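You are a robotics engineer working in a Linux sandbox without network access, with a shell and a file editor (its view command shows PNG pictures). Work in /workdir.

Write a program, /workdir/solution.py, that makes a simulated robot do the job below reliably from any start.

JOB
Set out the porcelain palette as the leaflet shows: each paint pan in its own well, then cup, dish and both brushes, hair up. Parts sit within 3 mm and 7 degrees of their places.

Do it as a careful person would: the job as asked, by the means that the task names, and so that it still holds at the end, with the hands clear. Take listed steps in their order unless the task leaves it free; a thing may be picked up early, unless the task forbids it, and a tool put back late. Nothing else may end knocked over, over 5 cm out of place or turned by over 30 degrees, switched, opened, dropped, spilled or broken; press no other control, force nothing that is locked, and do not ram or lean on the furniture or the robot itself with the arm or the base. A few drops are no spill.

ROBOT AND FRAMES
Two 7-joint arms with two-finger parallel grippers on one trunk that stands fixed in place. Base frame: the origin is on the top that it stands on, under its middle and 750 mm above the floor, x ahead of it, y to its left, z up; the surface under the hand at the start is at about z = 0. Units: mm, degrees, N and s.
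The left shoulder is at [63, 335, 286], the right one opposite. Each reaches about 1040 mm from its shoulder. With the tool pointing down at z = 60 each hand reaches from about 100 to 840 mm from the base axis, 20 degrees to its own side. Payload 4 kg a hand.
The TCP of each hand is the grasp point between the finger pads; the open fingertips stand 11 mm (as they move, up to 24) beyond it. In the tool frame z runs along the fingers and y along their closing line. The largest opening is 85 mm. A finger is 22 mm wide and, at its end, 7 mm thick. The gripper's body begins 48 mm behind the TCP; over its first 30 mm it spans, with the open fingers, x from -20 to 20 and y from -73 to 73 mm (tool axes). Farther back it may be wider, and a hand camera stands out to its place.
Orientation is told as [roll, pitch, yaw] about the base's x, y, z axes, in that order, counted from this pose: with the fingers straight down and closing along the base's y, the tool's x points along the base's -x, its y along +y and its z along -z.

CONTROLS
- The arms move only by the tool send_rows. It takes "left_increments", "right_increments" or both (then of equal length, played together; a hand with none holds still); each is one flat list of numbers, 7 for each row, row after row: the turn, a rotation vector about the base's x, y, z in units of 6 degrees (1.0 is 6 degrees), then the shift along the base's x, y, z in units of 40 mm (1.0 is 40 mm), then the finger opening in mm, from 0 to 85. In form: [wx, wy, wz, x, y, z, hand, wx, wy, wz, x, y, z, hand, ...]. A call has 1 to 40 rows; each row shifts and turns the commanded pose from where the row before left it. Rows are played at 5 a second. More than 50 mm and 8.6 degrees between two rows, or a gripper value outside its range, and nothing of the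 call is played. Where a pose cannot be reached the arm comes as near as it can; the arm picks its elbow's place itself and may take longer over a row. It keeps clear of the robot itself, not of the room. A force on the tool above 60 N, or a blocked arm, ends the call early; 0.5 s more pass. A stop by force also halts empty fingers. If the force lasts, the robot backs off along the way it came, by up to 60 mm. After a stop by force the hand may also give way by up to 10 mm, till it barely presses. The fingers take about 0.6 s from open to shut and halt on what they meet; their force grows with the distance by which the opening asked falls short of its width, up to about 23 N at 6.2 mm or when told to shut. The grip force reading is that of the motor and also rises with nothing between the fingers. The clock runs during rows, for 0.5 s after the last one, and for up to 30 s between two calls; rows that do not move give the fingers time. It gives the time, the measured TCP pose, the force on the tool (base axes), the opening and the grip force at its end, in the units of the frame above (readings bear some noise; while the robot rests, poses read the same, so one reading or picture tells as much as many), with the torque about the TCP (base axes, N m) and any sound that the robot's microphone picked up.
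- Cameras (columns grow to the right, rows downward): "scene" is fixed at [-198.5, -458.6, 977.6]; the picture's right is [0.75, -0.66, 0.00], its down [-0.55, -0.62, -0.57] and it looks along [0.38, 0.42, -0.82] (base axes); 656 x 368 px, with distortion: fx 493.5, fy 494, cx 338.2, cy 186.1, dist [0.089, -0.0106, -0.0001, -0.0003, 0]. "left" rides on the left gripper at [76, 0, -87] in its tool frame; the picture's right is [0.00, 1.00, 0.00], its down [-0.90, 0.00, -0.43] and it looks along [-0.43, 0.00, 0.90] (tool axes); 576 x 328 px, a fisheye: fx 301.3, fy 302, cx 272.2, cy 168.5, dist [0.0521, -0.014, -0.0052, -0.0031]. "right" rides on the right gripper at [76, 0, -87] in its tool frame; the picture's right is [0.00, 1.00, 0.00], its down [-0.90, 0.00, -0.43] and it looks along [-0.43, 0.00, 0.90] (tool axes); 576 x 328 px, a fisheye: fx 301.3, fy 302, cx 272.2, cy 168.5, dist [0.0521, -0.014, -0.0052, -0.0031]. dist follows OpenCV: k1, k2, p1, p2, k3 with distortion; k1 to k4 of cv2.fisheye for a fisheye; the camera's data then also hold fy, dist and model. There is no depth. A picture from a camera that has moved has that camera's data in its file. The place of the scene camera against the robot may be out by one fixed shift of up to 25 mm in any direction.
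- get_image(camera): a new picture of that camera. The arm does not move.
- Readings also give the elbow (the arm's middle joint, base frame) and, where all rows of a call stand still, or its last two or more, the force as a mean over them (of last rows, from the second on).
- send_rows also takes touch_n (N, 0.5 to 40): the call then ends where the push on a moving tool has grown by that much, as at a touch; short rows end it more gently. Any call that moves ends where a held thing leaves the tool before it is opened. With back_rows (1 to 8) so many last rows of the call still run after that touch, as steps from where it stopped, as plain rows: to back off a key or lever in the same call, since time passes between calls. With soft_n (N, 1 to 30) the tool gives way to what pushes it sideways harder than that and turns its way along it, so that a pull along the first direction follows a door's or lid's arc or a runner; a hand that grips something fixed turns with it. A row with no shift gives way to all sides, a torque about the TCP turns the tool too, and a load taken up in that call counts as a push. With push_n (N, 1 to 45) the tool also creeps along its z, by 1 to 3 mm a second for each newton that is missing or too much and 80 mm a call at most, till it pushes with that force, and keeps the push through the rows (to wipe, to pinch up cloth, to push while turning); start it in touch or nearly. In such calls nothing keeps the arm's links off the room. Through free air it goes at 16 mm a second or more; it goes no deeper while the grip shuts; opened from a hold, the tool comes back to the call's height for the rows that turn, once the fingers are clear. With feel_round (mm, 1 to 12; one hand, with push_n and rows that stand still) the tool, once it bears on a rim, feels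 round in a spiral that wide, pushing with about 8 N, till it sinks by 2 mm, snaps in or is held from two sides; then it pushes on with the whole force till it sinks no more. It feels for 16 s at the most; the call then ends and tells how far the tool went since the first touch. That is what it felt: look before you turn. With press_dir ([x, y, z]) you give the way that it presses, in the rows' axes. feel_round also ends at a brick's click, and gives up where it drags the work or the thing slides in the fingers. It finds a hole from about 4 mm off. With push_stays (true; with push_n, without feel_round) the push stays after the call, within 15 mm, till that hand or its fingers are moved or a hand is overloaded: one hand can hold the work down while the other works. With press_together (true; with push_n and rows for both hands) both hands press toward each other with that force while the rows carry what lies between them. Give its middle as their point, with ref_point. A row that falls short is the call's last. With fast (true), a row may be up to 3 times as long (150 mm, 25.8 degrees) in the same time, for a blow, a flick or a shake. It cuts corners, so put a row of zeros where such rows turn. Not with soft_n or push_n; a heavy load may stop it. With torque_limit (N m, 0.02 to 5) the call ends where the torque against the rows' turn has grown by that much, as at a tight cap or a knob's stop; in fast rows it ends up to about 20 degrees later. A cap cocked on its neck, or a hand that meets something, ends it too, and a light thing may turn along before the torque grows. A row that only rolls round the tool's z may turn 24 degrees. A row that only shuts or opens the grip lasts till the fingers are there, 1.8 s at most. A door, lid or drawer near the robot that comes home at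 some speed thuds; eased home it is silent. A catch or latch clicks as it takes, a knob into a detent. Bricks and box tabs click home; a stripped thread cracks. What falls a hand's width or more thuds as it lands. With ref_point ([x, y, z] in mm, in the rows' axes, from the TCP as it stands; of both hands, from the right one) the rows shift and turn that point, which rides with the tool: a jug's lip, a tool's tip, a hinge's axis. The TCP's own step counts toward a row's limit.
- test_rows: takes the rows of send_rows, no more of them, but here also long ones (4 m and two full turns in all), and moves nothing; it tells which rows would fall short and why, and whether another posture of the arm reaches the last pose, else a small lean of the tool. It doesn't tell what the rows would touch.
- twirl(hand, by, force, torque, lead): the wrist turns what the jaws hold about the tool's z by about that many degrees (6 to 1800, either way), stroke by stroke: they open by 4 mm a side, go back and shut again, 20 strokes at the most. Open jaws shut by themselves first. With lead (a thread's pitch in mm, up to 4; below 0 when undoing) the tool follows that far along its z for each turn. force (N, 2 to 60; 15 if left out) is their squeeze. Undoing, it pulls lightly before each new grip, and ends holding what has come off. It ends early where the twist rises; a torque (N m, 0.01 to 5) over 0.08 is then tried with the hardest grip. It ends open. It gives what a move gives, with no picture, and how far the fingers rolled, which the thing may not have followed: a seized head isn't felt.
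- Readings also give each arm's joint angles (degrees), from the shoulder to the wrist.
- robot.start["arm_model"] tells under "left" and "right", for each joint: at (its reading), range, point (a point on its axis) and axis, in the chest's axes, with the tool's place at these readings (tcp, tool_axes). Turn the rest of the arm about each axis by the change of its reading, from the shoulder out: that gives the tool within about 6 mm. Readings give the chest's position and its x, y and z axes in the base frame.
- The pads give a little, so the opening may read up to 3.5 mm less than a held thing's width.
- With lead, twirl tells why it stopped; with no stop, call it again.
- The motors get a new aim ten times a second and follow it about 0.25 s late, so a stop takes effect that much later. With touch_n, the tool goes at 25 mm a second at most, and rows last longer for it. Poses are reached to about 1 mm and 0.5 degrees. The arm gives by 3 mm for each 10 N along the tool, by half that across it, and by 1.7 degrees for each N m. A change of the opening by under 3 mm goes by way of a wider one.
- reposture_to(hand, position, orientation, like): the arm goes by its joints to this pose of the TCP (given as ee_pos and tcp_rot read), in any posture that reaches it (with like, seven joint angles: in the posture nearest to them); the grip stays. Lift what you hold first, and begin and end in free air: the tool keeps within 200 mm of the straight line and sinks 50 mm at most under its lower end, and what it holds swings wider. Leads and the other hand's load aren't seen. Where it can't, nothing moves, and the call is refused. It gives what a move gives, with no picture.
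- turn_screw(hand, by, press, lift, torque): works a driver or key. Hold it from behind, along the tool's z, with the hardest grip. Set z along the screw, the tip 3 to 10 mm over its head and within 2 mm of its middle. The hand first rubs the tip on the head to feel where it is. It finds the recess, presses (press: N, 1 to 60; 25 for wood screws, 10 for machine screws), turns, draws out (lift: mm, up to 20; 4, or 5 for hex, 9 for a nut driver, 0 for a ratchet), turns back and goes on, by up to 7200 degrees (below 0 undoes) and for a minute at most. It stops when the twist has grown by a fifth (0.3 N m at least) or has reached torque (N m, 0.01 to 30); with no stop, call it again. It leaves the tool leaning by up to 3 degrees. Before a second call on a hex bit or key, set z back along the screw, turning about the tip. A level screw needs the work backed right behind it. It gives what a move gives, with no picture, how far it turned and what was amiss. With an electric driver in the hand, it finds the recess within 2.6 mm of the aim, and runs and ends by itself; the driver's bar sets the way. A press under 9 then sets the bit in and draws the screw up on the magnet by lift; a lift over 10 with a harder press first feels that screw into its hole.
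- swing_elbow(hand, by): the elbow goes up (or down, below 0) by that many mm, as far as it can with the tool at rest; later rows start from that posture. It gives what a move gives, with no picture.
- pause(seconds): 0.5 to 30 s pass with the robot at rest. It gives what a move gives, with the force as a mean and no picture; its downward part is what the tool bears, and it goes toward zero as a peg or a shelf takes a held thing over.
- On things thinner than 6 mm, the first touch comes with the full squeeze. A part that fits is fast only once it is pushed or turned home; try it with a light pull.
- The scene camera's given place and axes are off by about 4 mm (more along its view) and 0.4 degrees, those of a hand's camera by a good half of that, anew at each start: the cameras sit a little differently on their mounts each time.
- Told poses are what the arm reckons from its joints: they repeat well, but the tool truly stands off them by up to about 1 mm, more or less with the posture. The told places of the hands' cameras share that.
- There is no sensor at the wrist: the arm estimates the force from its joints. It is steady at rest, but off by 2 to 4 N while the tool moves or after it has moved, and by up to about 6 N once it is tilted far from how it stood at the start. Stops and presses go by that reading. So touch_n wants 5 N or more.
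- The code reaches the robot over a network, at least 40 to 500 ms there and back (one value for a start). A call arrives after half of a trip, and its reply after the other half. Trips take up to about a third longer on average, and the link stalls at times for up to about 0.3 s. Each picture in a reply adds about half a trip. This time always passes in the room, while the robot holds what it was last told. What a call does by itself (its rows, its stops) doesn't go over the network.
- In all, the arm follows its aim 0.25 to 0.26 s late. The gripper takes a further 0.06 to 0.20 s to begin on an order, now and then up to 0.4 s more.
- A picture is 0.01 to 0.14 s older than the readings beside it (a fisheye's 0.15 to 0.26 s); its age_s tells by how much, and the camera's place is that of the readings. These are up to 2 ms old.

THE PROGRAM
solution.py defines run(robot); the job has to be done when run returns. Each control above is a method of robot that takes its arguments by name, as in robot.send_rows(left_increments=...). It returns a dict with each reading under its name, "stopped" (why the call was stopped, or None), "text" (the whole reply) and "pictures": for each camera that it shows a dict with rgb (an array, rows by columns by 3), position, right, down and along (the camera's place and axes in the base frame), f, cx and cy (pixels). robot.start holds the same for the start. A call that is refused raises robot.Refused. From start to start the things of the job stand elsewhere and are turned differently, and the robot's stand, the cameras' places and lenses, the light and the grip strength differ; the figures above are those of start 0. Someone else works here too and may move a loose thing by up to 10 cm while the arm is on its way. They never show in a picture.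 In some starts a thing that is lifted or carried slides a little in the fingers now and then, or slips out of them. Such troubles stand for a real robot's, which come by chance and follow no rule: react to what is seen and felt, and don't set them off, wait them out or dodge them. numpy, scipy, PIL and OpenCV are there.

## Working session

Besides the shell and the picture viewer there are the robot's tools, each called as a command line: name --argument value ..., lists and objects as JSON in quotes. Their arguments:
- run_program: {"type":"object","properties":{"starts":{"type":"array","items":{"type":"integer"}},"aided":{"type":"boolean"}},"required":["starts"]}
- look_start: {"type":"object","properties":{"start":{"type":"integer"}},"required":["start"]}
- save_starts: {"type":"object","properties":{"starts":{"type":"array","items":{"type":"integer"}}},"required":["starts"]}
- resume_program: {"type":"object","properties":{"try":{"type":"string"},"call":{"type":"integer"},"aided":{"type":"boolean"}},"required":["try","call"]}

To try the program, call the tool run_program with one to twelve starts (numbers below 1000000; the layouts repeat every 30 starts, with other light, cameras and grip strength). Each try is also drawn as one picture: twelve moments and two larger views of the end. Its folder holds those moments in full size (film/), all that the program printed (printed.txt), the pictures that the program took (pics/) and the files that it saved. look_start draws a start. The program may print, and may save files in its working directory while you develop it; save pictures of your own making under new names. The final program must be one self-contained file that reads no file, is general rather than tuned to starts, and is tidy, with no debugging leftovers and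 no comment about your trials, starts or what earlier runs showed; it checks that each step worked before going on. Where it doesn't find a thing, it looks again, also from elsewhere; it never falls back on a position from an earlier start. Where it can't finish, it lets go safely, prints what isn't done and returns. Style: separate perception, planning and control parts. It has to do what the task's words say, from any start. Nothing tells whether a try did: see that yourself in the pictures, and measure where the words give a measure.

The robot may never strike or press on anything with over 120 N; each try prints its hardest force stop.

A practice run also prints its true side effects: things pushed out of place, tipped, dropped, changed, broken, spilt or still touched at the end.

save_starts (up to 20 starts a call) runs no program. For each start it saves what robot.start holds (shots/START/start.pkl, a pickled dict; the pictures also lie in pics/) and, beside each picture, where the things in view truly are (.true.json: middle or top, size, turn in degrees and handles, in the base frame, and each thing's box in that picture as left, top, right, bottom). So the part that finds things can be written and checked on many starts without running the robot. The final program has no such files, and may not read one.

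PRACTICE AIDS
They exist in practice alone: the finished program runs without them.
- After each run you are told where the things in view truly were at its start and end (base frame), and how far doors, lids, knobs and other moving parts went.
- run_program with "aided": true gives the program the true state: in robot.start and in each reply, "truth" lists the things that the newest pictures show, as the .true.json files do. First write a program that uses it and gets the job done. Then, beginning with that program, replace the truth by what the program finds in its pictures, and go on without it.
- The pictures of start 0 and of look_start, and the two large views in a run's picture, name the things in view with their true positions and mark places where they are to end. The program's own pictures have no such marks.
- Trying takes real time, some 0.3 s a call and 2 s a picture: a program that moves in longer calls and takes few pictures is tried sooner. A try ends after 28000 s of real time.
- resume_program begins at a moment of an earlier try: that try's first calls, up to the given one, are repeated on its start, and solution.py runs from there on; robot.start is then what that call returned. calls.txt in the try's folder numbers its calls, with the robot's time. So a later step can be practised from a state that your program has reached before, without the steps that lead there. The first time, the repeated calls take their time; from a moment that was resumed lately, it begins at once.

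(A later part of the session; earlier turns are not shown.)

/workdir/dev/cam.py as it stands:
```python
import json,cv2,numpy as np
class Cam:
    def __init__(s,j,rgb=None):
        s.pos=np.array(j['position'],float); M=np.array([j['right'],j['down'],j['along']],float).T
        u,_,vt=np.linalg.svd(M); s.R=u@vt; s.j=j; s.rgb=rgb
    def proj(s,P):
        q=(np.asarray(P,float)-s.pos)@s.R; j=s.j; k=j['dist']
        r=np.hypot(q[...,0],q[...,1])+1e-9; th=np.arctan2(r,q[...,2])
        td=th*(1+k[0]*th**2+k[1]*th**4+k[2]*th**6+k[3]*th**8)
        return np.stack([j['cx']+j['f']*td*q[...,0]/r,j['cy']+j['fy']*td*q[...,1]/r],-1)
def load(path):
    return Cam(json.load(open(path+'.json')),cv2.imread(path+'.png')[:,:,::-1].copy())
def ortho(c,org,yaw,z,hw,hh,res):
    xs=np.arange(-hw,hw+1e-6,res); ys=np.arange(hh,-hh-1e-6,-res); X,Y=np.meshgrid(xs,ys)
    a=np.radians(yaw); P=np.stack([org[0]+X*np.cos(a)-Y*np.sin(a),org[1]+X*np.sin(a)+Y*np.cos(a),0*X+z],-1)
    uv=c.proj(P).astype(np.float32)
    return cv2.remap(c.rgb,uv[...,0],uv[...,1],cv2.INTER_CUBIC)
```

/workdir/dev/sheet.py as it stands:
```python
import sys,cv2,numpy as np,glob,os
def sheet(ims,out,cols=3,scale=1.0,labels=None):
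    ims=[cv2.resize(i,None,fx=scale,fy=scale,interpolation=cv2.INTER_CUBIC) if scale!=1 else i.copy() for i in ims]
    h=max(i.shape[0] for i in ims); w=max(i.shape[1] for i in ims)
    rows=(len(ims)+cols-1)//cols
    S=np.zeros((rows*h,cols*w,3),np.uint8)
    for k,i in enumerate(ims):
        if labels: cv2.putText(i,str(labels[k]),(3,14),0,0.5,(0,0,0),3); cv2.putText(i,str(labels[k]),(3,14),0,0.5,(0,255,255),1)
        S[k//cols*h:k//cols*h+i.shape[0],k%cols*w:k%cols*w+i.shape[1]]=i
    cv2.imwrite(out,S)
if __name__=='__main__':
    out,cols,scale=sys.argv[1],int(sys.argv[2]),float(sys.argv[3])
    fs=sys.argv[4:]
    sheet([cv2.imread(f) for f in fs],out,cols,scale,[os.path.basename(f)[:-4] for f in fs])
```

run_program --starts '[0,1,5,8,10,11,13,14,21,24,25,29]' --aided true

```text
start 0: the program ran to its end; ended at 61 s after 28 calls; force stops 0; side effects: none; picture: runs/006_start0/film.png
truly, at the start (base frame, mm): porcelain palette middle [374.0, -24.0, 23.0], turned 75.0 degrees; yellow paint pan middle [134.0, -196.0, 8.0], turned -58.0 degrees; orange paint pan middle [180.0, 78.0, 8.0], turned 158.0 degrees; red paint pan middle [224.0, -80.0, 8.0], turned 33.0 degrees; pink paint pan middle [434.0, 258.0, 8.0], turned 6.0 degrees; purple paint pan middle [272.0, 207.0, 8.0], turned -92.0 degrees; blue paint pan middle [357.0, -258.0, 8.0], turned -115.0 degrees; teal paint pan middle [396.0, 193.0, 8.0], turned 62.0 degrees; green paint pan middle [443.0, -467.0, 8.0], turned 114.0 degrees; ochre paint pan middle [224.0, -169.0, 8.0], turned 96.0 degrees; brown paint pan middle [439.0, -212.0, 8.0], turned 144.0 degrees; grey paint pan middle [449.0, 154.0, 8.0], turned 91.0 degrees; black paint pan middle [76.0, 241.0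, 8.0], turned -14.0 degrees; water cup middle [431.0, 393.0, 25.0], turned 83.0 degrees; mixing dish middle [326.0, 269.0, 10.0], turned 39.0 degrees; red mop brush middle [360.0, -406.0, 20.0], turned -98.0 degrees
truly, at the end (base frame, mm): porcelain palette middle [374.0, -24.0, 23.0], turned 75.0 degrees; yellow paint pan middle [134.0, -196.0, 8.0], turned -58.0 degrees; orange paint pan middle [180.0, 78.0, 8.0], turned 158.0 degrees; red paint pan middle [224.0, -80.0, 8.0], turned 33.0 degrees; pink paint pan middle [434.0, 258.0, 8.0], turned 6.0 degrees; purple paint pan middle [272.0, 207.0, 8.0], turned -92.0 degrees; blue paint pan middle [357.0, -258.0, 8.0], turned -115.0 degrees; teal paint pan middle [396.0, 193.0, 8.0], turned 62.0 degrees; green paint pan middle [443.0, -467.0, 8.0], turned 114.0 degrees; ochre paint pan middle [224.0, -169.0, 8.0], turned 96.0 degrees; brown paint pan middle [439.0, -212.0, 8.0], turned 144.0 degrees; grey paint pan middle [449.0, 154.0, 8.0], turned 91.0 degrees; black paint pan middle [76.0, 241.0, 8.0], turned -14.0 degrees; water cup middle [431.0, 393.0, 25.0], turned 83.0 degrees; mixing dish middle [326.0, 269.0, 10.0], turned 39.0 degrees; red mop brush middle [360.0, -406.0, 20.0], turned -98.0 degrees
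[14.5, -0.8, 14.8, 75.5, -0.1, 105.3, 0.3] 12.1
[-18.6, 0.2, -18.5, 74.6, 0.2, 105.4, 0.1] 26.3

start 1: the program ran to its end; ended at 60 s after 28 calls; force stops 0; side effects: none; picture: runs/006_start1/film.png
truly, at the start (base frame, mm): porcelain palette middle [387.0, 159.0, 23.0], turned 88.0 degrees; yellow paint pan middle [347.0, -239.0, 8.0], turned -150.0 degrees; orange paint pan middle [251.0, 259.0, 8.0], turned -137.0 degrees; red paint pan middle [246.0, 120.0, 8.0], turned 25.0 degrees; pink paint pan middle [216.0, 422.0, 8.0], turned -36.0 degrees; purple paint pan middle [430.0, 578.0, 8.0], turned 10.0 degrees; blue paint pan middle [174.0, -28.0, 8.0], turned 172.0 degrees; teal paint pan middle [191.0, 204.0, 8.0], turned -159.0 degrees; green paint pan middle [220.0, -22.0, 8.0], turned -84.0 degrees; ochre paint pan middle [309.0, -112.0, 8.0], turned -120.0 degrees; brown paint pan middle [366.0, -84.0, 8.0], turned -125.0 degrees; grey paint pan middle [351.0, 460.0, 8.0], turned 5.0 degrees; black paint pan middle [472.0, 353.0, 8.0], turned 167.0 degrees; water cup middle [585.0, 497.0, 25.0], turned 74.0 degrees; mixing dish middle [374.0, 384.0, 10.0], turned 41.0 degrees; red mop brush middle [477.0, -236.0, 20.0], turned -81.0 degrees
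truly, at the end (base frame, mm): porcelain palette middle [387.0, 159.0, 23.0], turned 88.0 degrees; yellow paint pan middle [347.0, -239.0, 8.0], turned -150.0 degrees; orange paint pan middle [251.0, 259.0, 8.0], turned -137.0 degrees; red paint pan middle [246.0, 120.0, 8.0], turned 25.0 degrees; pink paint pan middle [216.0, 422.0, 8.0], turned -36.0 degrees; purple paint pan middle [430.0, 578.0, 8.0], turned 10.0 degrees; blue paint pan middle [174.0, -28.0, 8.0], turned 172.0 degrees; teal paint pan middle [191.0, 204.0, 8.0], turned -159.0 degrees; green paint pan middle [220.0, -22.0, 8.0], turned -84.0 degrees; ochre paint pan middle [309.0, -112.0, 8.0], turned -120.0 degrees; brown paint pan middle [366.0, -84.0, 8.0], turned -125.0 degrees; grey paint pan middle [351.0, 460.0, 8.0], turned 5.0 degrees; black paint pan middle [472.0, 353.0, 8.0], turned 167.0 degrees; water cup middle [585.0, 497.0, 25.0], turned 74.0 degrees; mixing dish middle [374.0, 384.0, 10.0], turned 41.0 degrees; red mop brush middle [477.0, -236.0, 20.0], turned -81.0 degrees
[15.0, -0.9, 15.1, 75.6, 0.2, 105.2, 0.1] 12.1
[-18.6, 0.0, -18.2, 74.7, 0.0, 105.2, 0.6] 26.1

start 5: the program ran to its end; ended at 59 s after 28 calls; force stops 0; side effects: none; picture: runs/006_start5/film.png
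truly, at the start (base frame, mm): porcelain palette middle [370.0, -140.0, 23.0], turned -90.0 degrees; yellow paint pan middle [422.0, -337.0, 8.0], turned 107.0 degrees; orange paint pan middle [434.0, 206.0, 8.0], turned 144.0 degrees; red paint pan middle [541.0, -417.0, 8.0], turned -44.0 degrees; pink paint pan middle [146.0, -98.0, 8.0], turned -129.0 degrees; purple paint pan middle [493.0, 170.0, 8.0], turned -120.0 degrees; blue paint pan middle [490.0, -129.0, 8.0], turned -47.0 degrees; teal paint pan middle [370.0, 207.0, 8.0], turned 44.0 degrees; green paint pan middle [496.0, -247.0, 8.0], turned -172.0 degrees; ochre paint pan middle [172.0, -426.0, 8.0], turned 60.0 degrees; brown paint pan middle [219.0, -263.0, 8.0], turned -144.0 degrees; grey paint pan middle [447.0, 120.0, 8.0], turned 60.0 degrees; black paint pan middle [224.0, 281.0, 8.0], turned 55.0 degrees; water cup middle [136.0, 165.0, 25.0], turned 163.0 degrees; mixing dish middle [226.0, 40.0, 10.0], turned -45.0 degrees; red mop brush middle [331.0, -525.0, 20.0], turned -94.0 degrees
truly, at the end (base frame, mm): porcelain palette middle [370.0, -140.0, 23.0], turned -90.0 degrees; yellow paint pan middle [422.0, -337.0, 8.0], turned 107.0 degrees; orange paint pan middle [434.0, 206.0, 8.0], turned 144.0 degrees; red paint pan middle [541.0, -417.0, 8.0], turned -44.0 degrees; pink paint pan middle [146.0, -98.0, 8.0], turned -129.0 degrees; purple paint pan middle [493.0, 170.0, 8.0], turned -120.0 degrees; blue paint pan middle [490.0, -129.0, 8.0], turned -47.0 degrees; teal paint pan middle [370.0, 207.0, 8.0], turned 44.0 degrees; green paint pan middle [496.0, -247.0, 8.0], turned -172.0 degrees; ochre paint pan middle [172.0, -426.0, 8.0], turned 60.0 degrees; brown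 paint pan middle [219.0, -263.0, 8.0], turned -144.0 degrees; grey paint pan middle [447.0, 120.0, 8.0], turned 60.0 degrees; black paint pan middle [224.0, 281.0, 8.0], turned 55.0 degrees; water cup middle [136.0, 165.0, 25.0], turned 163.0 degrees; mixing dish middle [226.0, 40.0, 10.0], turned -45.0 degrees; red mop brush middle [331.0, -525.0, 20.0], turned -94.0 degrees
[17.5, -0.8, 17.7, 75.5, 0.1, 105.4, -0.1] 13.4
[-16.9, 0.1, -16.8, 74.6, 0.3, 105.4, 0.1] 27.7

start 8: the program ran to its end; ended at 54 s after 28 calls; force stops 0; side effects: none; picture: runs/006_start8/film.png
truly, at the start (base frame, mm): porcelain palette middle [350.0, 2.0, 23.0], turned -80.0 degrees; yellow paint pan middle [125.0, -47.0, 8.0], turned -175.0 degrees; orange paint pan middle [251.0, 249.0, 8.0], turned 55.0 degrees; red paint pan middle [266.0, -199.0, 8.0], turned 0.0 degrees; pink paint pan middle [446.0, 206.0, 8.0], turned -160.0 degrees; purple paint pan middle [262.0, 303.0, 8.0], turned 39.0 degrees; blue paint pan middle [182.0, -125.0, 8.0], turned 65.0 degrees; teal paint pan middle [202.0, 59.0, 8.0], turned -8.0 degrees; green paint pan middle [177.0, -47.0, 8.0], turned 55.0 degrees; ochre paint pan middle [104.0, 29.0, 8.0], turned -69.0 degrees; brown paint pan middle [315.0, -200.0, 8.0], turned -170.0 degrees; grey paint pan middle [166.0, 136.0, 8.0], turned 8.0 degrees; black paint pan middle [111.0, 239.0, 8.0], turned 158.0 degrees; water cup middle [511.0, 347.0, 25.0], turned 58.0 degrees; mixing dish middle [262.0, 422.0, 10.0], turned 109.0 degrees; red mop brush middle [277.0, -353.0, 20.0], turned -84.0 degrees
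truly, at the end (base frame, mm): porcelain palette middle [350.0, 2.0, 23.0], turned -80.0 degrees; yellow paint pan middle [125.0, -47.0, 8.0], turned -175.0 degrees; orange paint pan middle [251.0, 249.0, 8.0], turned 55.0 degrees; red paint pan middle [266.0, -199.0, 8.0], turned 0.0 degrees; pink paint pan middle [446.0, 206.0, 8.0], turned -160.0 degrees; purple paint pan middle [262.0, 303.0, 8.0], turned 39.0 degrees; blue paint pan middle [182.0, -125.0, 8.0], turned 65.0 degrees; teal paint pan middle [202.0, 59.0, 8.0], turned -8.0 degrees; green paint pan middle [177.0, -47.0, 8.0], turned 55.0 degrees; ochre paint pan middle [104.0, 29.0, 8.0], turned -69.0 degrees; brown paint pan middle [315.0, -200.0, 8.0], turned -170.0 degrees; grey paint pan middle [166.0, 136.0, 8.0], turned 8.0 degrees; black paint pan middle [111.0, 239.0, 8.0], turned 158.0 degrees; water cup middle [511.0, 347.0, 25.0], turned 58.0 degrees; mixing dish middle [262.0, 422.0, 10.0], turned 109.0 degrees; red mop brush middle [277.0, -353.0, 20.0], turned -84.0 degrees
[-9.4, -0.1, -9.2, 74.8, 0.1, 105.3, 0.2] 10.2
[-17.1, 0.0, -16.8, 74.7, 0.1, 105.3, 0.2] 23.3

start 10: the program ran to its end; ended at 64 s after 28 calls; force stops 0; side effects: none; picture: runs/006_start10/film.png
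truly, at the start (base frame, mm): porcelain palette middle [381.0, 136.0, 23.0], turned -175.0 degrees; yellow paint pan middle [381.0, -72.0, 8.0], turned 73.0 degrees; orange paint pan middle [171.0, 270.0, 8.0], turned 138.0 degrees; red paint pan middle [445.0, 5.0, 8.0], turned 108.0 degrees; pink paint pan middle [202.0, 170.0, 8.0], turned 118.0 degrees; purple paint pan middle [192.0, 218.0, 8.0], turned 82.0 degrees; blue paint pan middle [483.0, -134.0, 8.0], turned -125.0 degrees; teal paint pan middle [266.0, 467.0, 8.0], turned 111.0 degrees; green paint pan middle [273.0, -177.0, 8.0], turned 89.0 degrees; ochre paint pan middle [282.0, -114.0, 8.0], turned -71.0 degrees; brown paint pan middle [387.0, -17.0, 8.0], turned -26.0 degrees; grey paint pan middle [408.0, 349.0, 8.0], turned 55.0 degrees; black paint pan middle [390.0, 455.0, 8.0], turned 108.0 degrees; water cup middle [440.0, 524.0, 25.0], turned -56.0 degrees; mixing dish middle [476.0, 337.0, 10.0], turned 175.0 degrees; red mop brush middle [487.0, -294.0, 20.0], turned -70.0 degrees
truly, at the end (base frame, mm): porcelain palette middle [381.0, 136.0, 23.0], turned -175.0 degrees; yellow paint pan middle [381.0, -72.0, 8.0], turned 73.0 degrees; orange paint pan middle [171.0, 270.0, 8.0], turned 138.0 degrees; red paint pan middle [445.0, 5.0, 8.0], turned 108.0 degrees; pink paint pan middle [202.0, 170.0, 8.0], turned 118.0 degrees; purple paint pan middle [192.0, 218.0, 8.0], turned 82.0 degrees; blue paint pan middle [483.0, -134.0, 8.0], turned -125.0 degrees; teal paint pan middle [266.0, 467.0, 8.0], turned 111.0 degrees; green paint pan middle [273.0, -177.0, 8.0], turned 89.0 degrees; ochre paint pan middle [282.0, -114.0, 8.0], turned -71.0 degrees; brown paint pan middle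 [387.0, -17.0, 8.0], turned -26.0 degrees; grey paint pan middle [408.0, 349.0, 8.0], turned 55.0 degrees; black paint pan middle [390.0, 455.0, 8.0], turned 108.0 degrees; water cup middle [440.0, 524.0, 25.0], turned -56.0 degrees; mixing dish middle [476.0, 337.0, 10.0], turned 175.0 degrees; red mop brush middle [487.0, -294.0, 20.0], turned -70.0 degrees
[-16.4, 0.1, -16.1, 74.6, 0.1, 105.4, 0.3] 12.3
[-19.5, 0.0, -19.3, 74.7, 0.2, 105.1, 0.5] 26.2

start 11: the program ran to its end; ended at 55 s after 28 calls; force stops 0; side effects: none; picture: runs/006_start11/film.png
truly, at the start (base frame, mm): porcelain palette middle [319.0, 38.0, 23.0], turned 174.0 degrees; yellow paint pan middle [327.0, -195.0, 8.0], turned 96.0 degrees; orange paint pan middle [375.0, 213.0, 8.0], turned -92.0 degrees; red paint pan middle [117.0, -137.0, 8.0], turned 126.0 degrees; pink paint pan middle [216.0, 308.0, 8.0], turned -88.0 degrees; purple paint pan middle [572.0, 349.0, 8.0], turned 144.0 degrees; blue paint pan middle [275.0, -150.0, 8.0], turned 24.0 degrees; teal paint pan middle [393.0, 286.0, 8.0], turned 77.0 degrees; green paint pan middle [203.0, -110.0, 8.0], turned -63.0 degrees; ochre paint pan middle [532.0, -170.0, 8.0], turned 7.0 degrees; brown paint pan middle [458.0, -194.0, 8.0], turned 158.0 degrees; grey paint pan middle [301.0, 359.0, 8.0], turned 6.0 degrees; black paint pan middle [480.0, 292.0, 8.0], turned -150.0 degrees; water cup middle [407.0, 498.0, 25.0], turned 82.0 degrees; mixing dish middle [157.0, 206.0, 10.0], turned 124.0 degrees; red mop brush middle [419.0, -334.0, 20.0], turned -99.0 degrees
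truly, at the end (base frame, mm): porcelain palette middle [319.0, 38.0, 23.0], turned 174.0 degrees; yellow paint pan middle [327.0, -195.0, 8.0], turned 96.0 degrees; orange paint pan middle [375.0, 213.0, 8.0], turned -92.0 degrees; red paint pan middle [117.0, -137.0, 8.0], turned 126.0 degrees; pink paint pan middle [216.0, 308.0, 8.0], turned -88.0 degrees; purple paint pan middle [572.0, 349.0, 8.0], turned 144.0 degrees; blue paint pan middle [275.0, -150.0, 8.0], turned 24.0 degrees; teal paint pan middle [393.0, 286.0, 8.0], turned 77.0 degrees; green paint pan middle [203.0, -110.0, 8.0], turned -63.0 degrees; ochre paint pan middle [532.0, -170.0, 8.0], turned 7.0 degrees; brown paint pan middle [458.0, -194.0, 8.0], turned 158.0 degrees; grey paint pan middle [301.0, 359.0, 8.0], turned 6.0 degrees; black paint pan middle [480.0, 292.0, 8.0], turned -150.0 degrees; water cup middle [407.0, 498.0, 25.0], turned 82.0 degrees; mixing dish middle [157.0, 206.0, 10.0], turned 124.0 degrees; red mop brush middle [419.0, -334.0, 20.0], turned -99.0 degrees
[-9.8, -0.1, -9.7, 74.8, 0.1, 105.4, 0.3] 10.3
[-20.4, 0.3, -20.2, 74.6, 0.2, 105.4, 0.4] 23.9

start 13: the program ran to its end; ended at 58 s after 28 calls; force stops 0; side effects: none; picture: runs/006_start13/film.png
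truly, at the start (base frame, mm): porcelain palette middle [189.0, -160.0, 23.0], turned 177.0 degrees; yellow paint pan middle [390.0, -356.0, 8.0], turned -54.0 degrees; orange paint pan middle [330.0, -20.0, 8.0], turned -67.0 degrees; red paint pan middle [232.0, -492.0, 8.0], turned -121.0 degrees; pink paint pan middle [463.0, -138.0, 8.0], turned -3.0 degrees; purple paint pan middle [116.0, 40.0, 8.0], turned 69.0 degrees; blue paint pan middle [478.0, -206.0, 8.0], turned 108.0 degrees; teal paint pan middle [421.0, 108.0, 8.0], turned 130.0 degrees; green paint pan middle [198.0, -394.0, 8.0], turned 81.0 degrees; ochre paint pan middle [297.0, -399.0, 8.0], turned -101.0 degrees; brown paint pan middle [373.0, -272.0, 8.0], turned -82.0 degrees; grey paint pan middle [471.0, -61.0, 8.0], turned -95.0 degrees; black paint pan middle [371.0, 223.0, 8.0], turned -7.0 degrees; water cup middle [344.0, 70.0, 25.0], turned 159.0 degrees; mixing dish middle [164.0, 173.0, 10.0], turned 79.0 degrees; red mop brush middle [445.0, -497.0, 20.0], turned -80.0 degrees
truly, at the end (base frame, mm): porcelain palette middle [189.0, -160.0, 23.0], turned 177.0 degrees; yellow paint pan middle [390.0, -356.0, 8.0], turned -54.0 degrees; orange paint pan middle [330.0, -20.0, 8.0], turned -67.0 degrees; red paint pan middle [232.0, -492.0, 8.0], turned -121.0 degrees; pink paint pan middle [463.0, -138.0, 8.0], turned -3.0 degrees; purple paint pan middle [116.0, 40.0, 8.0], turned 69.0 degrees; blue paint pan middle [478.0, -206.0, 8.0], turned 108.0 degrees; teal paint pan middle [421.0, 108.0, 8.0], turned 130.0 degrees; green paint pan middle [198.0, -394.0, 8.0], turned 81.0 degrees; ochre paint pan middle [297.0, -399.0, 8.0], turned -101.0 degrees; brown paint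 pan middle [373.0, -272.0, 8.0], turned -82.0 degrees; grey paint pan middle [471.0, -61.0, 8.0], turned -95.0 degrees; black paint pan middle [371.0, 223.0, 8.0], turned -7.0 degrees; water cup middle [344.0, 70.0, 25.0], turned 159.0 degrees; mixing dish middle [164.0, 173.0, 10.0], turned 79.0 degrees; red mop brush middle [445.0, -497.0, 20.0], turned -80.0 degrees
[32.8, -1.4, 32.4, 75.9, 0.6, 105.4, -0.5] 13.1
[-17.0, 0.1, -16.9, 74.5, 0.2, 105.4, 0.3] 27.3

start 14: the program ran to its end; ended at 65 s after 28 calls; force stops 0; side effects: none; picture: runs/006_start14/film.png
truly, at the start (base frame, mm): porcelain palette middle [387.0, 35.0, 23.0], turned -114.0 degrees; yellow paint pan middle [413.0, -447.0, 8.0], turned 49.0 degrees; orange paint pan middle [283.0, 264.0, 8.0], turned 41.0 degrees; red paint pan middle [201.0, -32.0, 8.0], turned -21.0 degrees; pink paint pan middle [147.0, 282.0, 8.0], turned 162.0 degrees; purple paint pan middle [265.0, 365.0, 8.0], turned 53.0 degrees; blue paint pan middle [471.0, -227.0, 8.0], turned -32.0 degrees; teal paint pan middle [134.0, 156.0, 8.0], turned -152.0 degrees; green paint pan middle [218.0, -179.0, 8.0], turned 157.0 degrees; ochre paint pan middle [194.0, 71.0, 8.0], turned 123.0 degrees; brown paint pan middle [372.0, -343.0, 8.0], turned 126.0 degrees; grey paint pan middle [400.0, 406.0, 8.0], turned 15.0 degrees; black paint pan middle [188.0, 220.0, 8.0], turned -57.0 degrees; water cup middle [391.0, 254.0, 25.0], turned 119.0 degrees; mixing dish middle [510.0, 309.0, 10.0], turned 67.0 degrees; red mop brush middle [250.0, -350.0, 20.0], turned -69.0 degrees
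truly, at the end (base frame, mm): porcelain palette middle [387.0, 35.0, 23.0], turned -114.0 degrees; yellow paint pan middle [413.0, -447.0, 8.0], turned 49.0 degrees; orange paint pan middle [283.0, 264.0, 8.0], turned 41.0 degrees; red paint pan middle [201.0, -32.0, 8.0], turned -21.0 degrees; pink paint pan middle [147.0, 282.0, 8.0], turned 162.0 degrees; purple paint pan middle [265.0, 365.0, 8.0], turned 53.0 degrees; blue paint pan middle [471.0, -227.0, 8.0], turned -32.0 degrees; teal paint pan middle [134.0, 156.0, 8.0], turned -152.0 degrees; green paint pan middle [218.0, -179.0, 8.0], turned 157.0 degrees; ochre paint pan middle [194.0, 71.0, 8.0], turned 123.0 degrees; brown paint pan middle [372.0, -343.0, 8.0], turned 126.0 degrees; grey paint pan middle [400.0, 406.0, 8.0], turned 15.0 degrees; black paint pan middle [188.0, 220.0, 8.0], turned -57.0 degrees; water cup middle [391.0, 254.0, 25.0], turned 119.0 degrees; mixing dish middle [510.0, 309.0, 10.0], turned 67.0 degrees; red mop brush middle [250.0, -350.0, 20.0], turned -69.0 degrees
[-9.4, 0.0, -9.2, 74.7, 0.1, 105.5, 0.2] 12.3
[-16.8, -0.1, -16.5, 74.9, 0.1, 105.1, 0.5] 26.6

start 21: the program ran to its end; ended at 58 s after 28 calls; force stops 0; side effects: none; picture: runs/006_start21/film.png
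truly, at the start (base frame, mm): porcelain palette middle [412.0, -67.0, 23.0], turned -90.0 degrees; yellow paint pan middle [527.0, -267.0, 8.0], turned -101.0 degrees; orange paint pan middle [411.0, 220.0, 8.0], turned 84.0 degrees; red paint pan middle [263.0, 7.0, 8.0], turned 79.0 degrees; pink paint pan middle [387.0, 111.0, 8.0], turned -5.0 degrees; purple paint pan middle [469.0, 228.0, 8.0], turned 51.0 degrees; blue paint pan middle [373.0, -247.0, 8.0], turned 127.0 degrees; teal paint pan middle [159.0, 178.0, 8.0], turned 59.0 degrees; green paint pan middle [489.0, -397.0, 8.0], turned 91.0 degrees; ochre paint pan middle [123.0, -107.0, 8.0], turned 123.0 degrees; brown paint pan middle [148.0, -335.0, 8.0], turned 36.0 degrees; grey paint pan middle [280.0, -123.0, 8.0], turned 124.0 degrees; black paint pan middle [391.0, 317.0, 8.0], turned 3.0 degrees; water cup middle [222.0, 298.0, 25.0], turned -97.0 degrees; mixing dish middle [542.0, 246.0, 10.0], turned -71.0 degrees; red mop brush middle [341.0, -407.0, 20.0], turned -100.0 degrees
truly, at the end (base frame, mm): porcelain palette middle [412.0, -67.0, 23.0], turned -90.0 degrees; yellow paint pan middle [527.0, -267.0, 8.0], turned -101.0 degrees; orange paint pan middle [411.0, 220.0, 8.0], turned 84.0 degrees; red paint pan middle [263.0, 7.0, 8.0], turned 79.0 degrees; pink paint pan middle [387.0, 111.0, 8.0], turned -5.0 degrees; purple paint pan middle [469.0, 228.0, 8.0], turned 51.0 degrees; blue paint pan middle [373.0, -247.0, 8.0], turned 127.0 degrees; teal paint pan middle [159.0, 178.0, 8.0], turned 59.0 degrees; green paint pan middle [489.0, -397.0, 8.0], turned 91.0 degrees; ochre paint pan middle [123.0, -107.0, 8.0], turned 123.0 degrees; brown paint pan middle [148.0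, -335.0, 8.0], turned 36.0 degrees; grey paint pan middle [280.0, -123.0, 8.0], turned 124.0 degrees; black paint pan middle [391.0, 317.0, 8.0], turned 3.0 degrees; water cup middle [222.0, 298.0, 25.0], turned -97.0 degrees; mixing dish middle [542.0, 246.0, 10.0], turned -71.0 degrees; red mop brush middle [341.0, -407.0, 20.0], turned -100.0 degrees
[-11.4, -0.1, -10.9, 74.9, -0.2, 105.3, 0.6] 10.5
[-17.6, 0.1, -17.5, 74.7, 0.3, 105.3, 0.4] 24.6

start 24: the program ran to its end; ended at 64 s after 28 calls; force stops 0; side effects: none; picture: runs/006_start24/film.png
truly, at the start (base frame, mm): porcelain palette middle [377.0, -92.0, 23.0], turned 7.0 degrees; yellow paint pan middle [374.0, -252.0, 8.0], turned -65.0 degrees; orange paint pan middle [240.0, 289.0, 8.0], turned -172.0 degrees; red paint pan middle [223.0, -333.0, 8.0], turned -179.0 degrees; pink paint pan middle [205.0, -134.0, 8.0], turned -28.0 degrees; purple paint pan middle [413.0, 249.0, 8.0], turned -55.0 degrees; blue paint pan middle [467.0, -242.0, 8.0], turned -165.0 degrees; teal paint pan middle [338.0, 278.0, 8.0], turned -128.0 degrees; green paint pan middle [187.0, -432.0, 8.0], turned 1.0 degrees; ochre paint pan middle [177.0, -65.0, 8.0], turned -68.0 degrees; brown paint pan middle [139.0, 12.0, 8.0], turned 148.0 degrees; grey paint pan middle [436.0, 157.0, 8.0], turned 103.0 degrees; black paint pan middle [462.0, 377.0, 8.0], turned 141.0 degrees; water cup middle [323.0, 90.0, 25.0], turned -157.0 degrees; mixing dish middle [203.0, 148.0, 10.0], turned -9.0 degrees; red mop brush middle [494.0, -399.0, 20.0], turned -57.0 degrees
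truly, at the end (base frame, mm): porcelain palette middle [377.0, -92.0, 23.0], turned 7.0 degrees; yellow paint pan middle [374.0, -252.0, 8.0], turned -65.0 degrees; orange paint pan middle [240.0, 289.0, 8.0], turned -172.0 degrees; red paint pan middle [223.0, -333.0, 8.0], turned -179.0 degrees; pink paint pan middle [205.0, -134.0, 8.0], turned -28.0 degrees; purple paint pan middle [413.0, 249.0, 8.0], turned -55.0 degrees; blue paint pan middle [467.0, -242.0, 8.0], turned -165.0 degrees; teal paint pan middle [338.0, 278.0, 8.0], turned -128.0 degrees; green paint pan middle [187.0, -432.0, 8.0], turned 1.0 degrees; ochre paint pan middle [177.0, -65.0, 8.0], turned -68.0 degrees; brown paint pan middle [139.0, 12.0, 8.0], turned 148.0 degrees; grey paint pan middle [436.0, 157.0, 8.0], turned 103.0 degrees; black paint pan middle [462.0, 377.0, 8.0], turned 141.0 degrees; water cup middle [323.0, 90.0, 25.0], turned -157.0 degrees; mixing dish middle [203.0, 148.0, 10.0], turned -9.0 degrees; red mop brush middle [494.0, -399.0, 20.0], turned -57.0 degrees
[18.7, -1.0, 18.7, 75.6, 0.2, 105.3, -0.2] 12.4
[-16.2, 0.1, -15.8, 74.7, 0.0, 105.4, 0.5] 26.5

start 25: the program ran to its end; ended at 62 s after 28 calls; force stops 0; side effects: none; picture: runs/006_start25/film.png
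truly, at the start (base frame, mm): porcelain palette middle [340.0, -6.0, 23.0], turned -84.0 degrees; yellow paint pan middle [245.0, -262.0, 8.0], turned -7.0 degrees; orange paint pan middle [355.0, 188.0, 8.0], turned 6.0 degrees; red paint pan middle [146.0, -119.0, 8.0], turned 39.0 degrees; pink paint pan middle [154.0, -56.0, 8.0], turned -31.0 degrees; purple paint pan middle [291.0, 290.0, 8.0], turned -119.0 degrees; blue paint pan middle [440.0, -221.0, 8.0], turned -7.0 degrees; teal paint pan middle [167.0, 35.0, 8.0], turned 148.0 degrees; green paint pan middle [431.0, -473.0, 8.0], turned -145.0 degrees; ochre paint pan middle [287.0, -257.0, 8.0], turned 177.0 degrees; brown paint pan middle [250.0, -182.0, 8.0], turned 17.0 degrees; grey paint pan middle [129.0, 258.0, 8.0], turned -115.0 degrees; black paint pan middle [216.0, 330.0, 8.0], turned -40.0 degrees; water cup middle [349.0, 465.0, 25.0], turned 70.0 degrees; mixing dish middle [114.0, 126.0, 10.0], turned 141.0 degrees; red mop brush middle [335.0, -366.0, 20.0], turned -88.0 degrees
truly, at the end (base frame, mm): porcelain palette middle [340.0, -6.0, 23.0], turned -84.0 degrees; yellow paint pan middle [245.0, -262.0, 8.0], turned -7.0 degrees; orange paint pan middle [355.0, 188.0, 8.0], turned 6.0 degrees; red paint pan middle [146.0, -119.0, 8.0], turned 39.0 degrees; pink paint pan middle [154.0, -56.0, 8.0], turned -31.0 degrees; purple paint pan middle [291.0, 290.0, 8.0], turned -119.0 degrees; blue paint pan middle [440.0, -221.0, 8.0], turned -7.0 degrees; teal paint pan middle [167.0, 35.0, 8.0], turned 148.0 degrees; green paint pan middle [431.0, -473.0, 8.0], turned -145.0 degrees; ochre paint pan middle [287.0, -257.0, 8.0], turned 177.0 degrees; brown paint pan middle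 [250.0, -182.0, 8.0], turned 17.0 degrees; grey paint pan middle [129.0, 258.0, 8.0], turned -115.0 degrees; black paint pan middle [216.0, 330.0, 8.0], turned -40.0 degrees; water cup middle [349.0, 465.0, 25.0], turned 70.0 degrees; mixing dish middle [114.0, 126.0, 10.0], turned 141.0 degrees; red mop brush middle [335.0, -366.0, 20.0], turned -88.0 degrees
[18.5, -1.1, 18.2, 75.8, 0.4, 105.1, 0.0] 10.5
[-17.8, 0.2, -17.7, 74.6, 0.2, 105.4, 0.1] 24.9

start 29: the program ran to its end; ended at 56 s after 28 calls; force stops 0; side effects: none; picture: runs/006_start29/film.png
truly, at the start (base frame, mm): porcelain palette middle [284.0, 40.0, 23.0], turned 98.0 degrees; yellow paint pan middle [502.0, -424.0, 8.0], turned -31.0 degrees; orange paint pan middle [289.0, 254.0, 8.0], turned -82.0 degrees; red paint pan middle [437.0, -40.0, 8.0], turned -175.0 degrees; pink paint pan middle [601.0, 348.0, 8.0], turned -10.0 degrees; purple paint pan middle [173.0, 451.0, 8.0], turned 113.0 degrees; blue paint pan middle [426.0, -92.0, 8.0], turned -93.0 degrees; teal paint pan middle [56.0, 252.0, 8.0], turned 143.0 degrees; green paint pan middle [153.0, -165.0, 8.0], turned 18.0 degrees; ochre paint pan middle [306.0, -196.0, 8.0], turned 6.0 degrees; brown paint pan middle [542.0, -235.0, 8.0], turned -88.0 degrees; grey paint pan middle [462.0, 95.0, 8.0], turned -24.0 degrees; water cup middle [337.0, 476.0, 25.0], turned 137.0 degrees; mixing dish middle [425.0, 268.0, 10.0], turned 116.0 degrees; red mop brush middle [322.0, -352.0, 20.0], turned -83.0 degrees; black quill brush middle [316.0, -302.0, 20.0], turned -83.0 degrees
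truly, at the end (base frame, mm): porcelain palette middle [284.0, 40.0, 23.0], turned 98.0 degrees; yellow paint pan middle [502.0, -424.0, 8.0], turned -31.0 degrees; orange paint pan middle [289.0, 254.0, 8.0], turned -82.0 degrees; red paint pan middle [437.0, -40.0, 8.0], turned -175.0 degrees; pink paint pan middle [601.0, 348.0, 8.0], turned -10.0 degrees; purple paint pan middle [173.0, 451.0, 8.0], turned 113.0 degrees; blue paint pan middle [426.0, -92.0, 8.0], turned -93.0 degrees; teal paint pan middle [56.0, 252.0, 8.0], turned 143.0 degrees; green paint pan middle [153.0, -165.0, 8.0], turned 18.0 degrees; ochre paint pan middle [306.0, -196.0, 8.0], turned 6.0 degrees; brown paint pan middle [542.0, -235.0, 8.0], turned -88.0 degrees; grey paint pan middle [462.0, 95.0, 8.0], turned -24.0 degrees; black paint pan middle [138.0, 251.0, 8.0], turned 56.0 degrees; water cup middle [337.0, 476.0, 25.0], turned 137.0 degrees; mixing dish middle [425.0, 268.0, 10.0], turned 116.0 degrees; red mop brush middle [322.0, -352.0, 20.0], turned -83.0 degrees
[17.8, -0.9, 17.8, 75.5, 0.2, 105.5, -0.2] 12.1
[-18.3, 0.1, -18.2, 74.5, 0.1, 105.3, 0.2] 25.5
```

```bash
cd /workdir
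python3 dev/sheet.py view/a.png 4 0.72 $(ls runs/006_start11/pics/*.png | grep -v 000_) $(ls runs/006_start8/pics/*.png | grep -v 000_)
```

```text
(no output)
```

View /workdir/view/a.png

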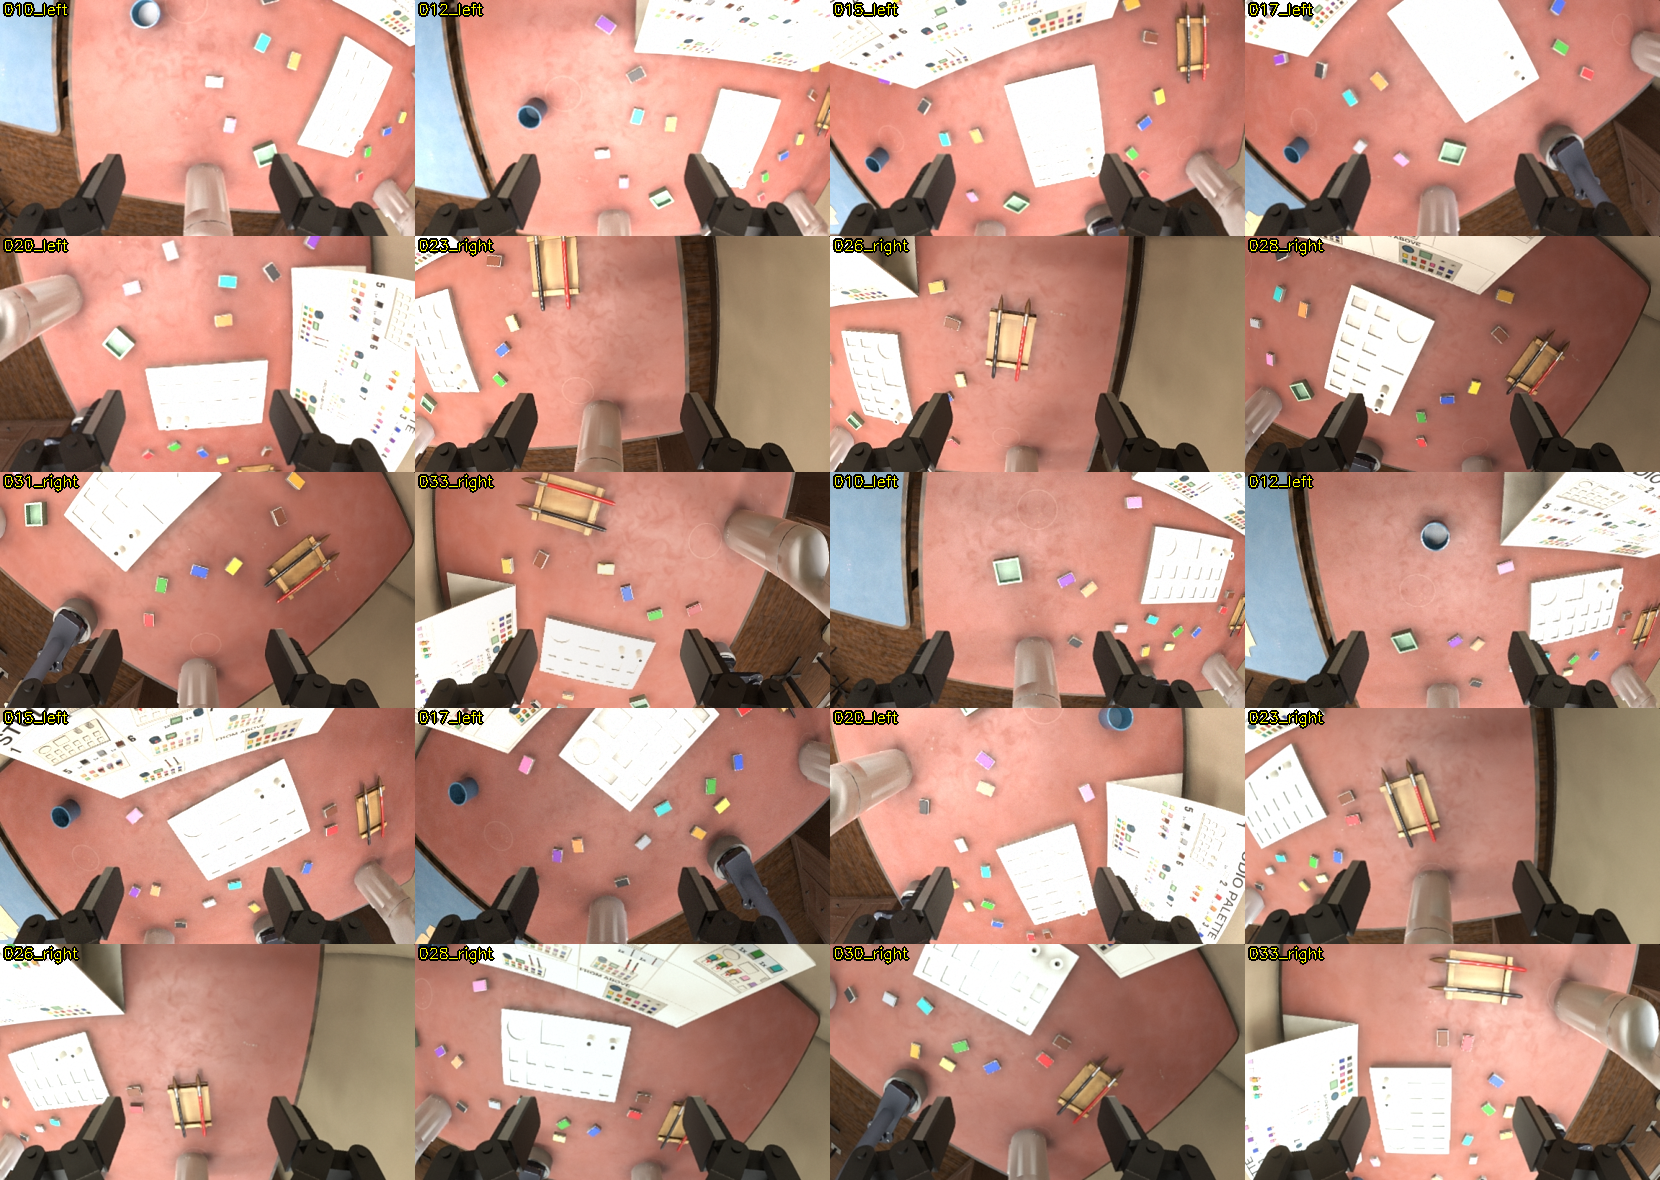

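```bash
cd /workdir; cat > dev/truth.py <<'E'
import json,numpy as np
def truth(i):
    th={}
    for c in ('scene','left','right'):
        for t in json.load(open(f'/workdir/shots/{i%30}/pics/000_{c}.true.json'))['things']: th[t['name']]=t
    if i%30==29: th['black paint pan']=dict(name='black paint pan',centre=[138,251,8],yaw=56)
    return th
E
cat > dev/colors.py <<'E'
import sys,glob,pickle; sys.path.insert(0,'/workdir/dev')
from cam import *; from truth import truth
import re
N='yellow orange red pink purple blue teal green ochre brown grey black'.split()
S=[]
for d in sorted(glob.glob('/workdir/runs/006_start*')):
    i=int(d.split('start')[1]); th=truth(i)
    for f in sorted(glob.glob(d+'/pics/*.png')):
        if 'scene' in f: continue
        c=load(f[:-4])
        for k,n in enumerate(N):
            t=th[n+' paint pan']; p=np.array([*t['centre'][:2],16.]); u,v=c.proj(p)
            if not(15<u<560 and 15<v<(200 if not 190<u<355 else 300)): continue
            dist=np.linalg.norm(p-c.pos); el=np.degrees(np.arccos((c.pos-p)[2]/dist))
            if el>48 or p[0]>540: continue
            o=ortho(c,p,t['yaw'],16,35,35,1).astype(float)
            paint=np.median(o[30:41,32:39].reshape(-1,3),0)
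            ring=np.r_[o[:3].reshape(-1,3),o[-3:].reshape(-1,3),o[:,:3].reshape(-1,3),o[:,-3:].reshape(-1,3)]
            S.append((i,f,k,el,paint,np.median(ring,0)))
pickle.dump(S,open('/workdir/dev/colors.pkl','wb'))
im=np.zeros((12*60,1700,3),np.uint8)
for k in range(12):
    s=sorted([a for a in S if a[2]==k],key=lambda a:a[4].sum()/a[5].sum()*0+a[4].min())
    for j,a in enumerate(s):
        w=1700//len(s); im[k*60:k*60+38,j*w:j*w+w]=a[4][::-1]; im[k*60+38:k*60+56,j*w:j*w+w]=a[5][::-1]
    print(N[k],len(s),[(tuple(a[4].astype(int).tolist()),tuple(a[5].astype(int).tolist())) for a in s[::len(s)//3]][:3])
cv2.imwrite('/workdir/view/a.png',im)
E
python3 dev/colors.py
```

```text
yellow 68 [((217, 182, 19), (116, 66, 52)), ((255, 254, 106), (177, 118, 103)), ((254, 255, 136), (204, 132, 117))]
orange 75 [((236, 149, 90), (156, 104, 91)), ((255, 187, 120), (189, 127, 112)), ((255, 245, 154), (247, 155, 135))]
red 55 [((229, 62, 59), (143, 80, 65)), ((247, 92, 93), (178, 120, 107)), ((255, 110, 110), (185, 131, 119))]
pink 59 [((236, 138, 193), (145, 98, 91)), ((231, 180, 211), (177, 103, 81)), ((255, 202, 245), (190, 128, 110))]
purple 52 [((159, 86, 209), (170, 105, 92)), ((174, 103, 198), (187, 120, 100)), ((165, 114, 217), (175, 128, 120))]
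blue 80 [((53, 86, 200), (139, 85, 74)), ((78, 104, 212), (159, 99, 87)), ((96, 120, 217), (172, 112, 93))]
teal 60 [((68, 205, 191), (170, 107, 87)), ((87, 224, 212), (188, 121, 101)), ((106, 241, 245), (193, 136, 129))]
green 52 [((50, 123, 40), (115, 67, 56)), ((84, 172, 78), (164, 108, 97)), ((102, 204, 95), (186, 126, 114))]
ochre 54 [((184, 132, 54), (130, 80, 69)), ((235, 182, 90), (168, 112, 94)), ((255, 211, 113), (196, 137, 126))]
brown 68 [((103, 57, 38), (126, 74, 58)), ((140, 92, 76), (167, 109, 96)), ((159, 112, 89), (180, 121, 101))]
grey 61 [((165, 169, 179), (145, 92, 84)), ((202, 206, 211), (180, 116, 102)), ((232, 227, 217), (207, 144, 121))]
black 58 [((52, 50, 50), (145, 90, 81)), ((79, 79, 77), (184, 121, 105)), ((108, 104, 97), (205, 139, 119))]
```

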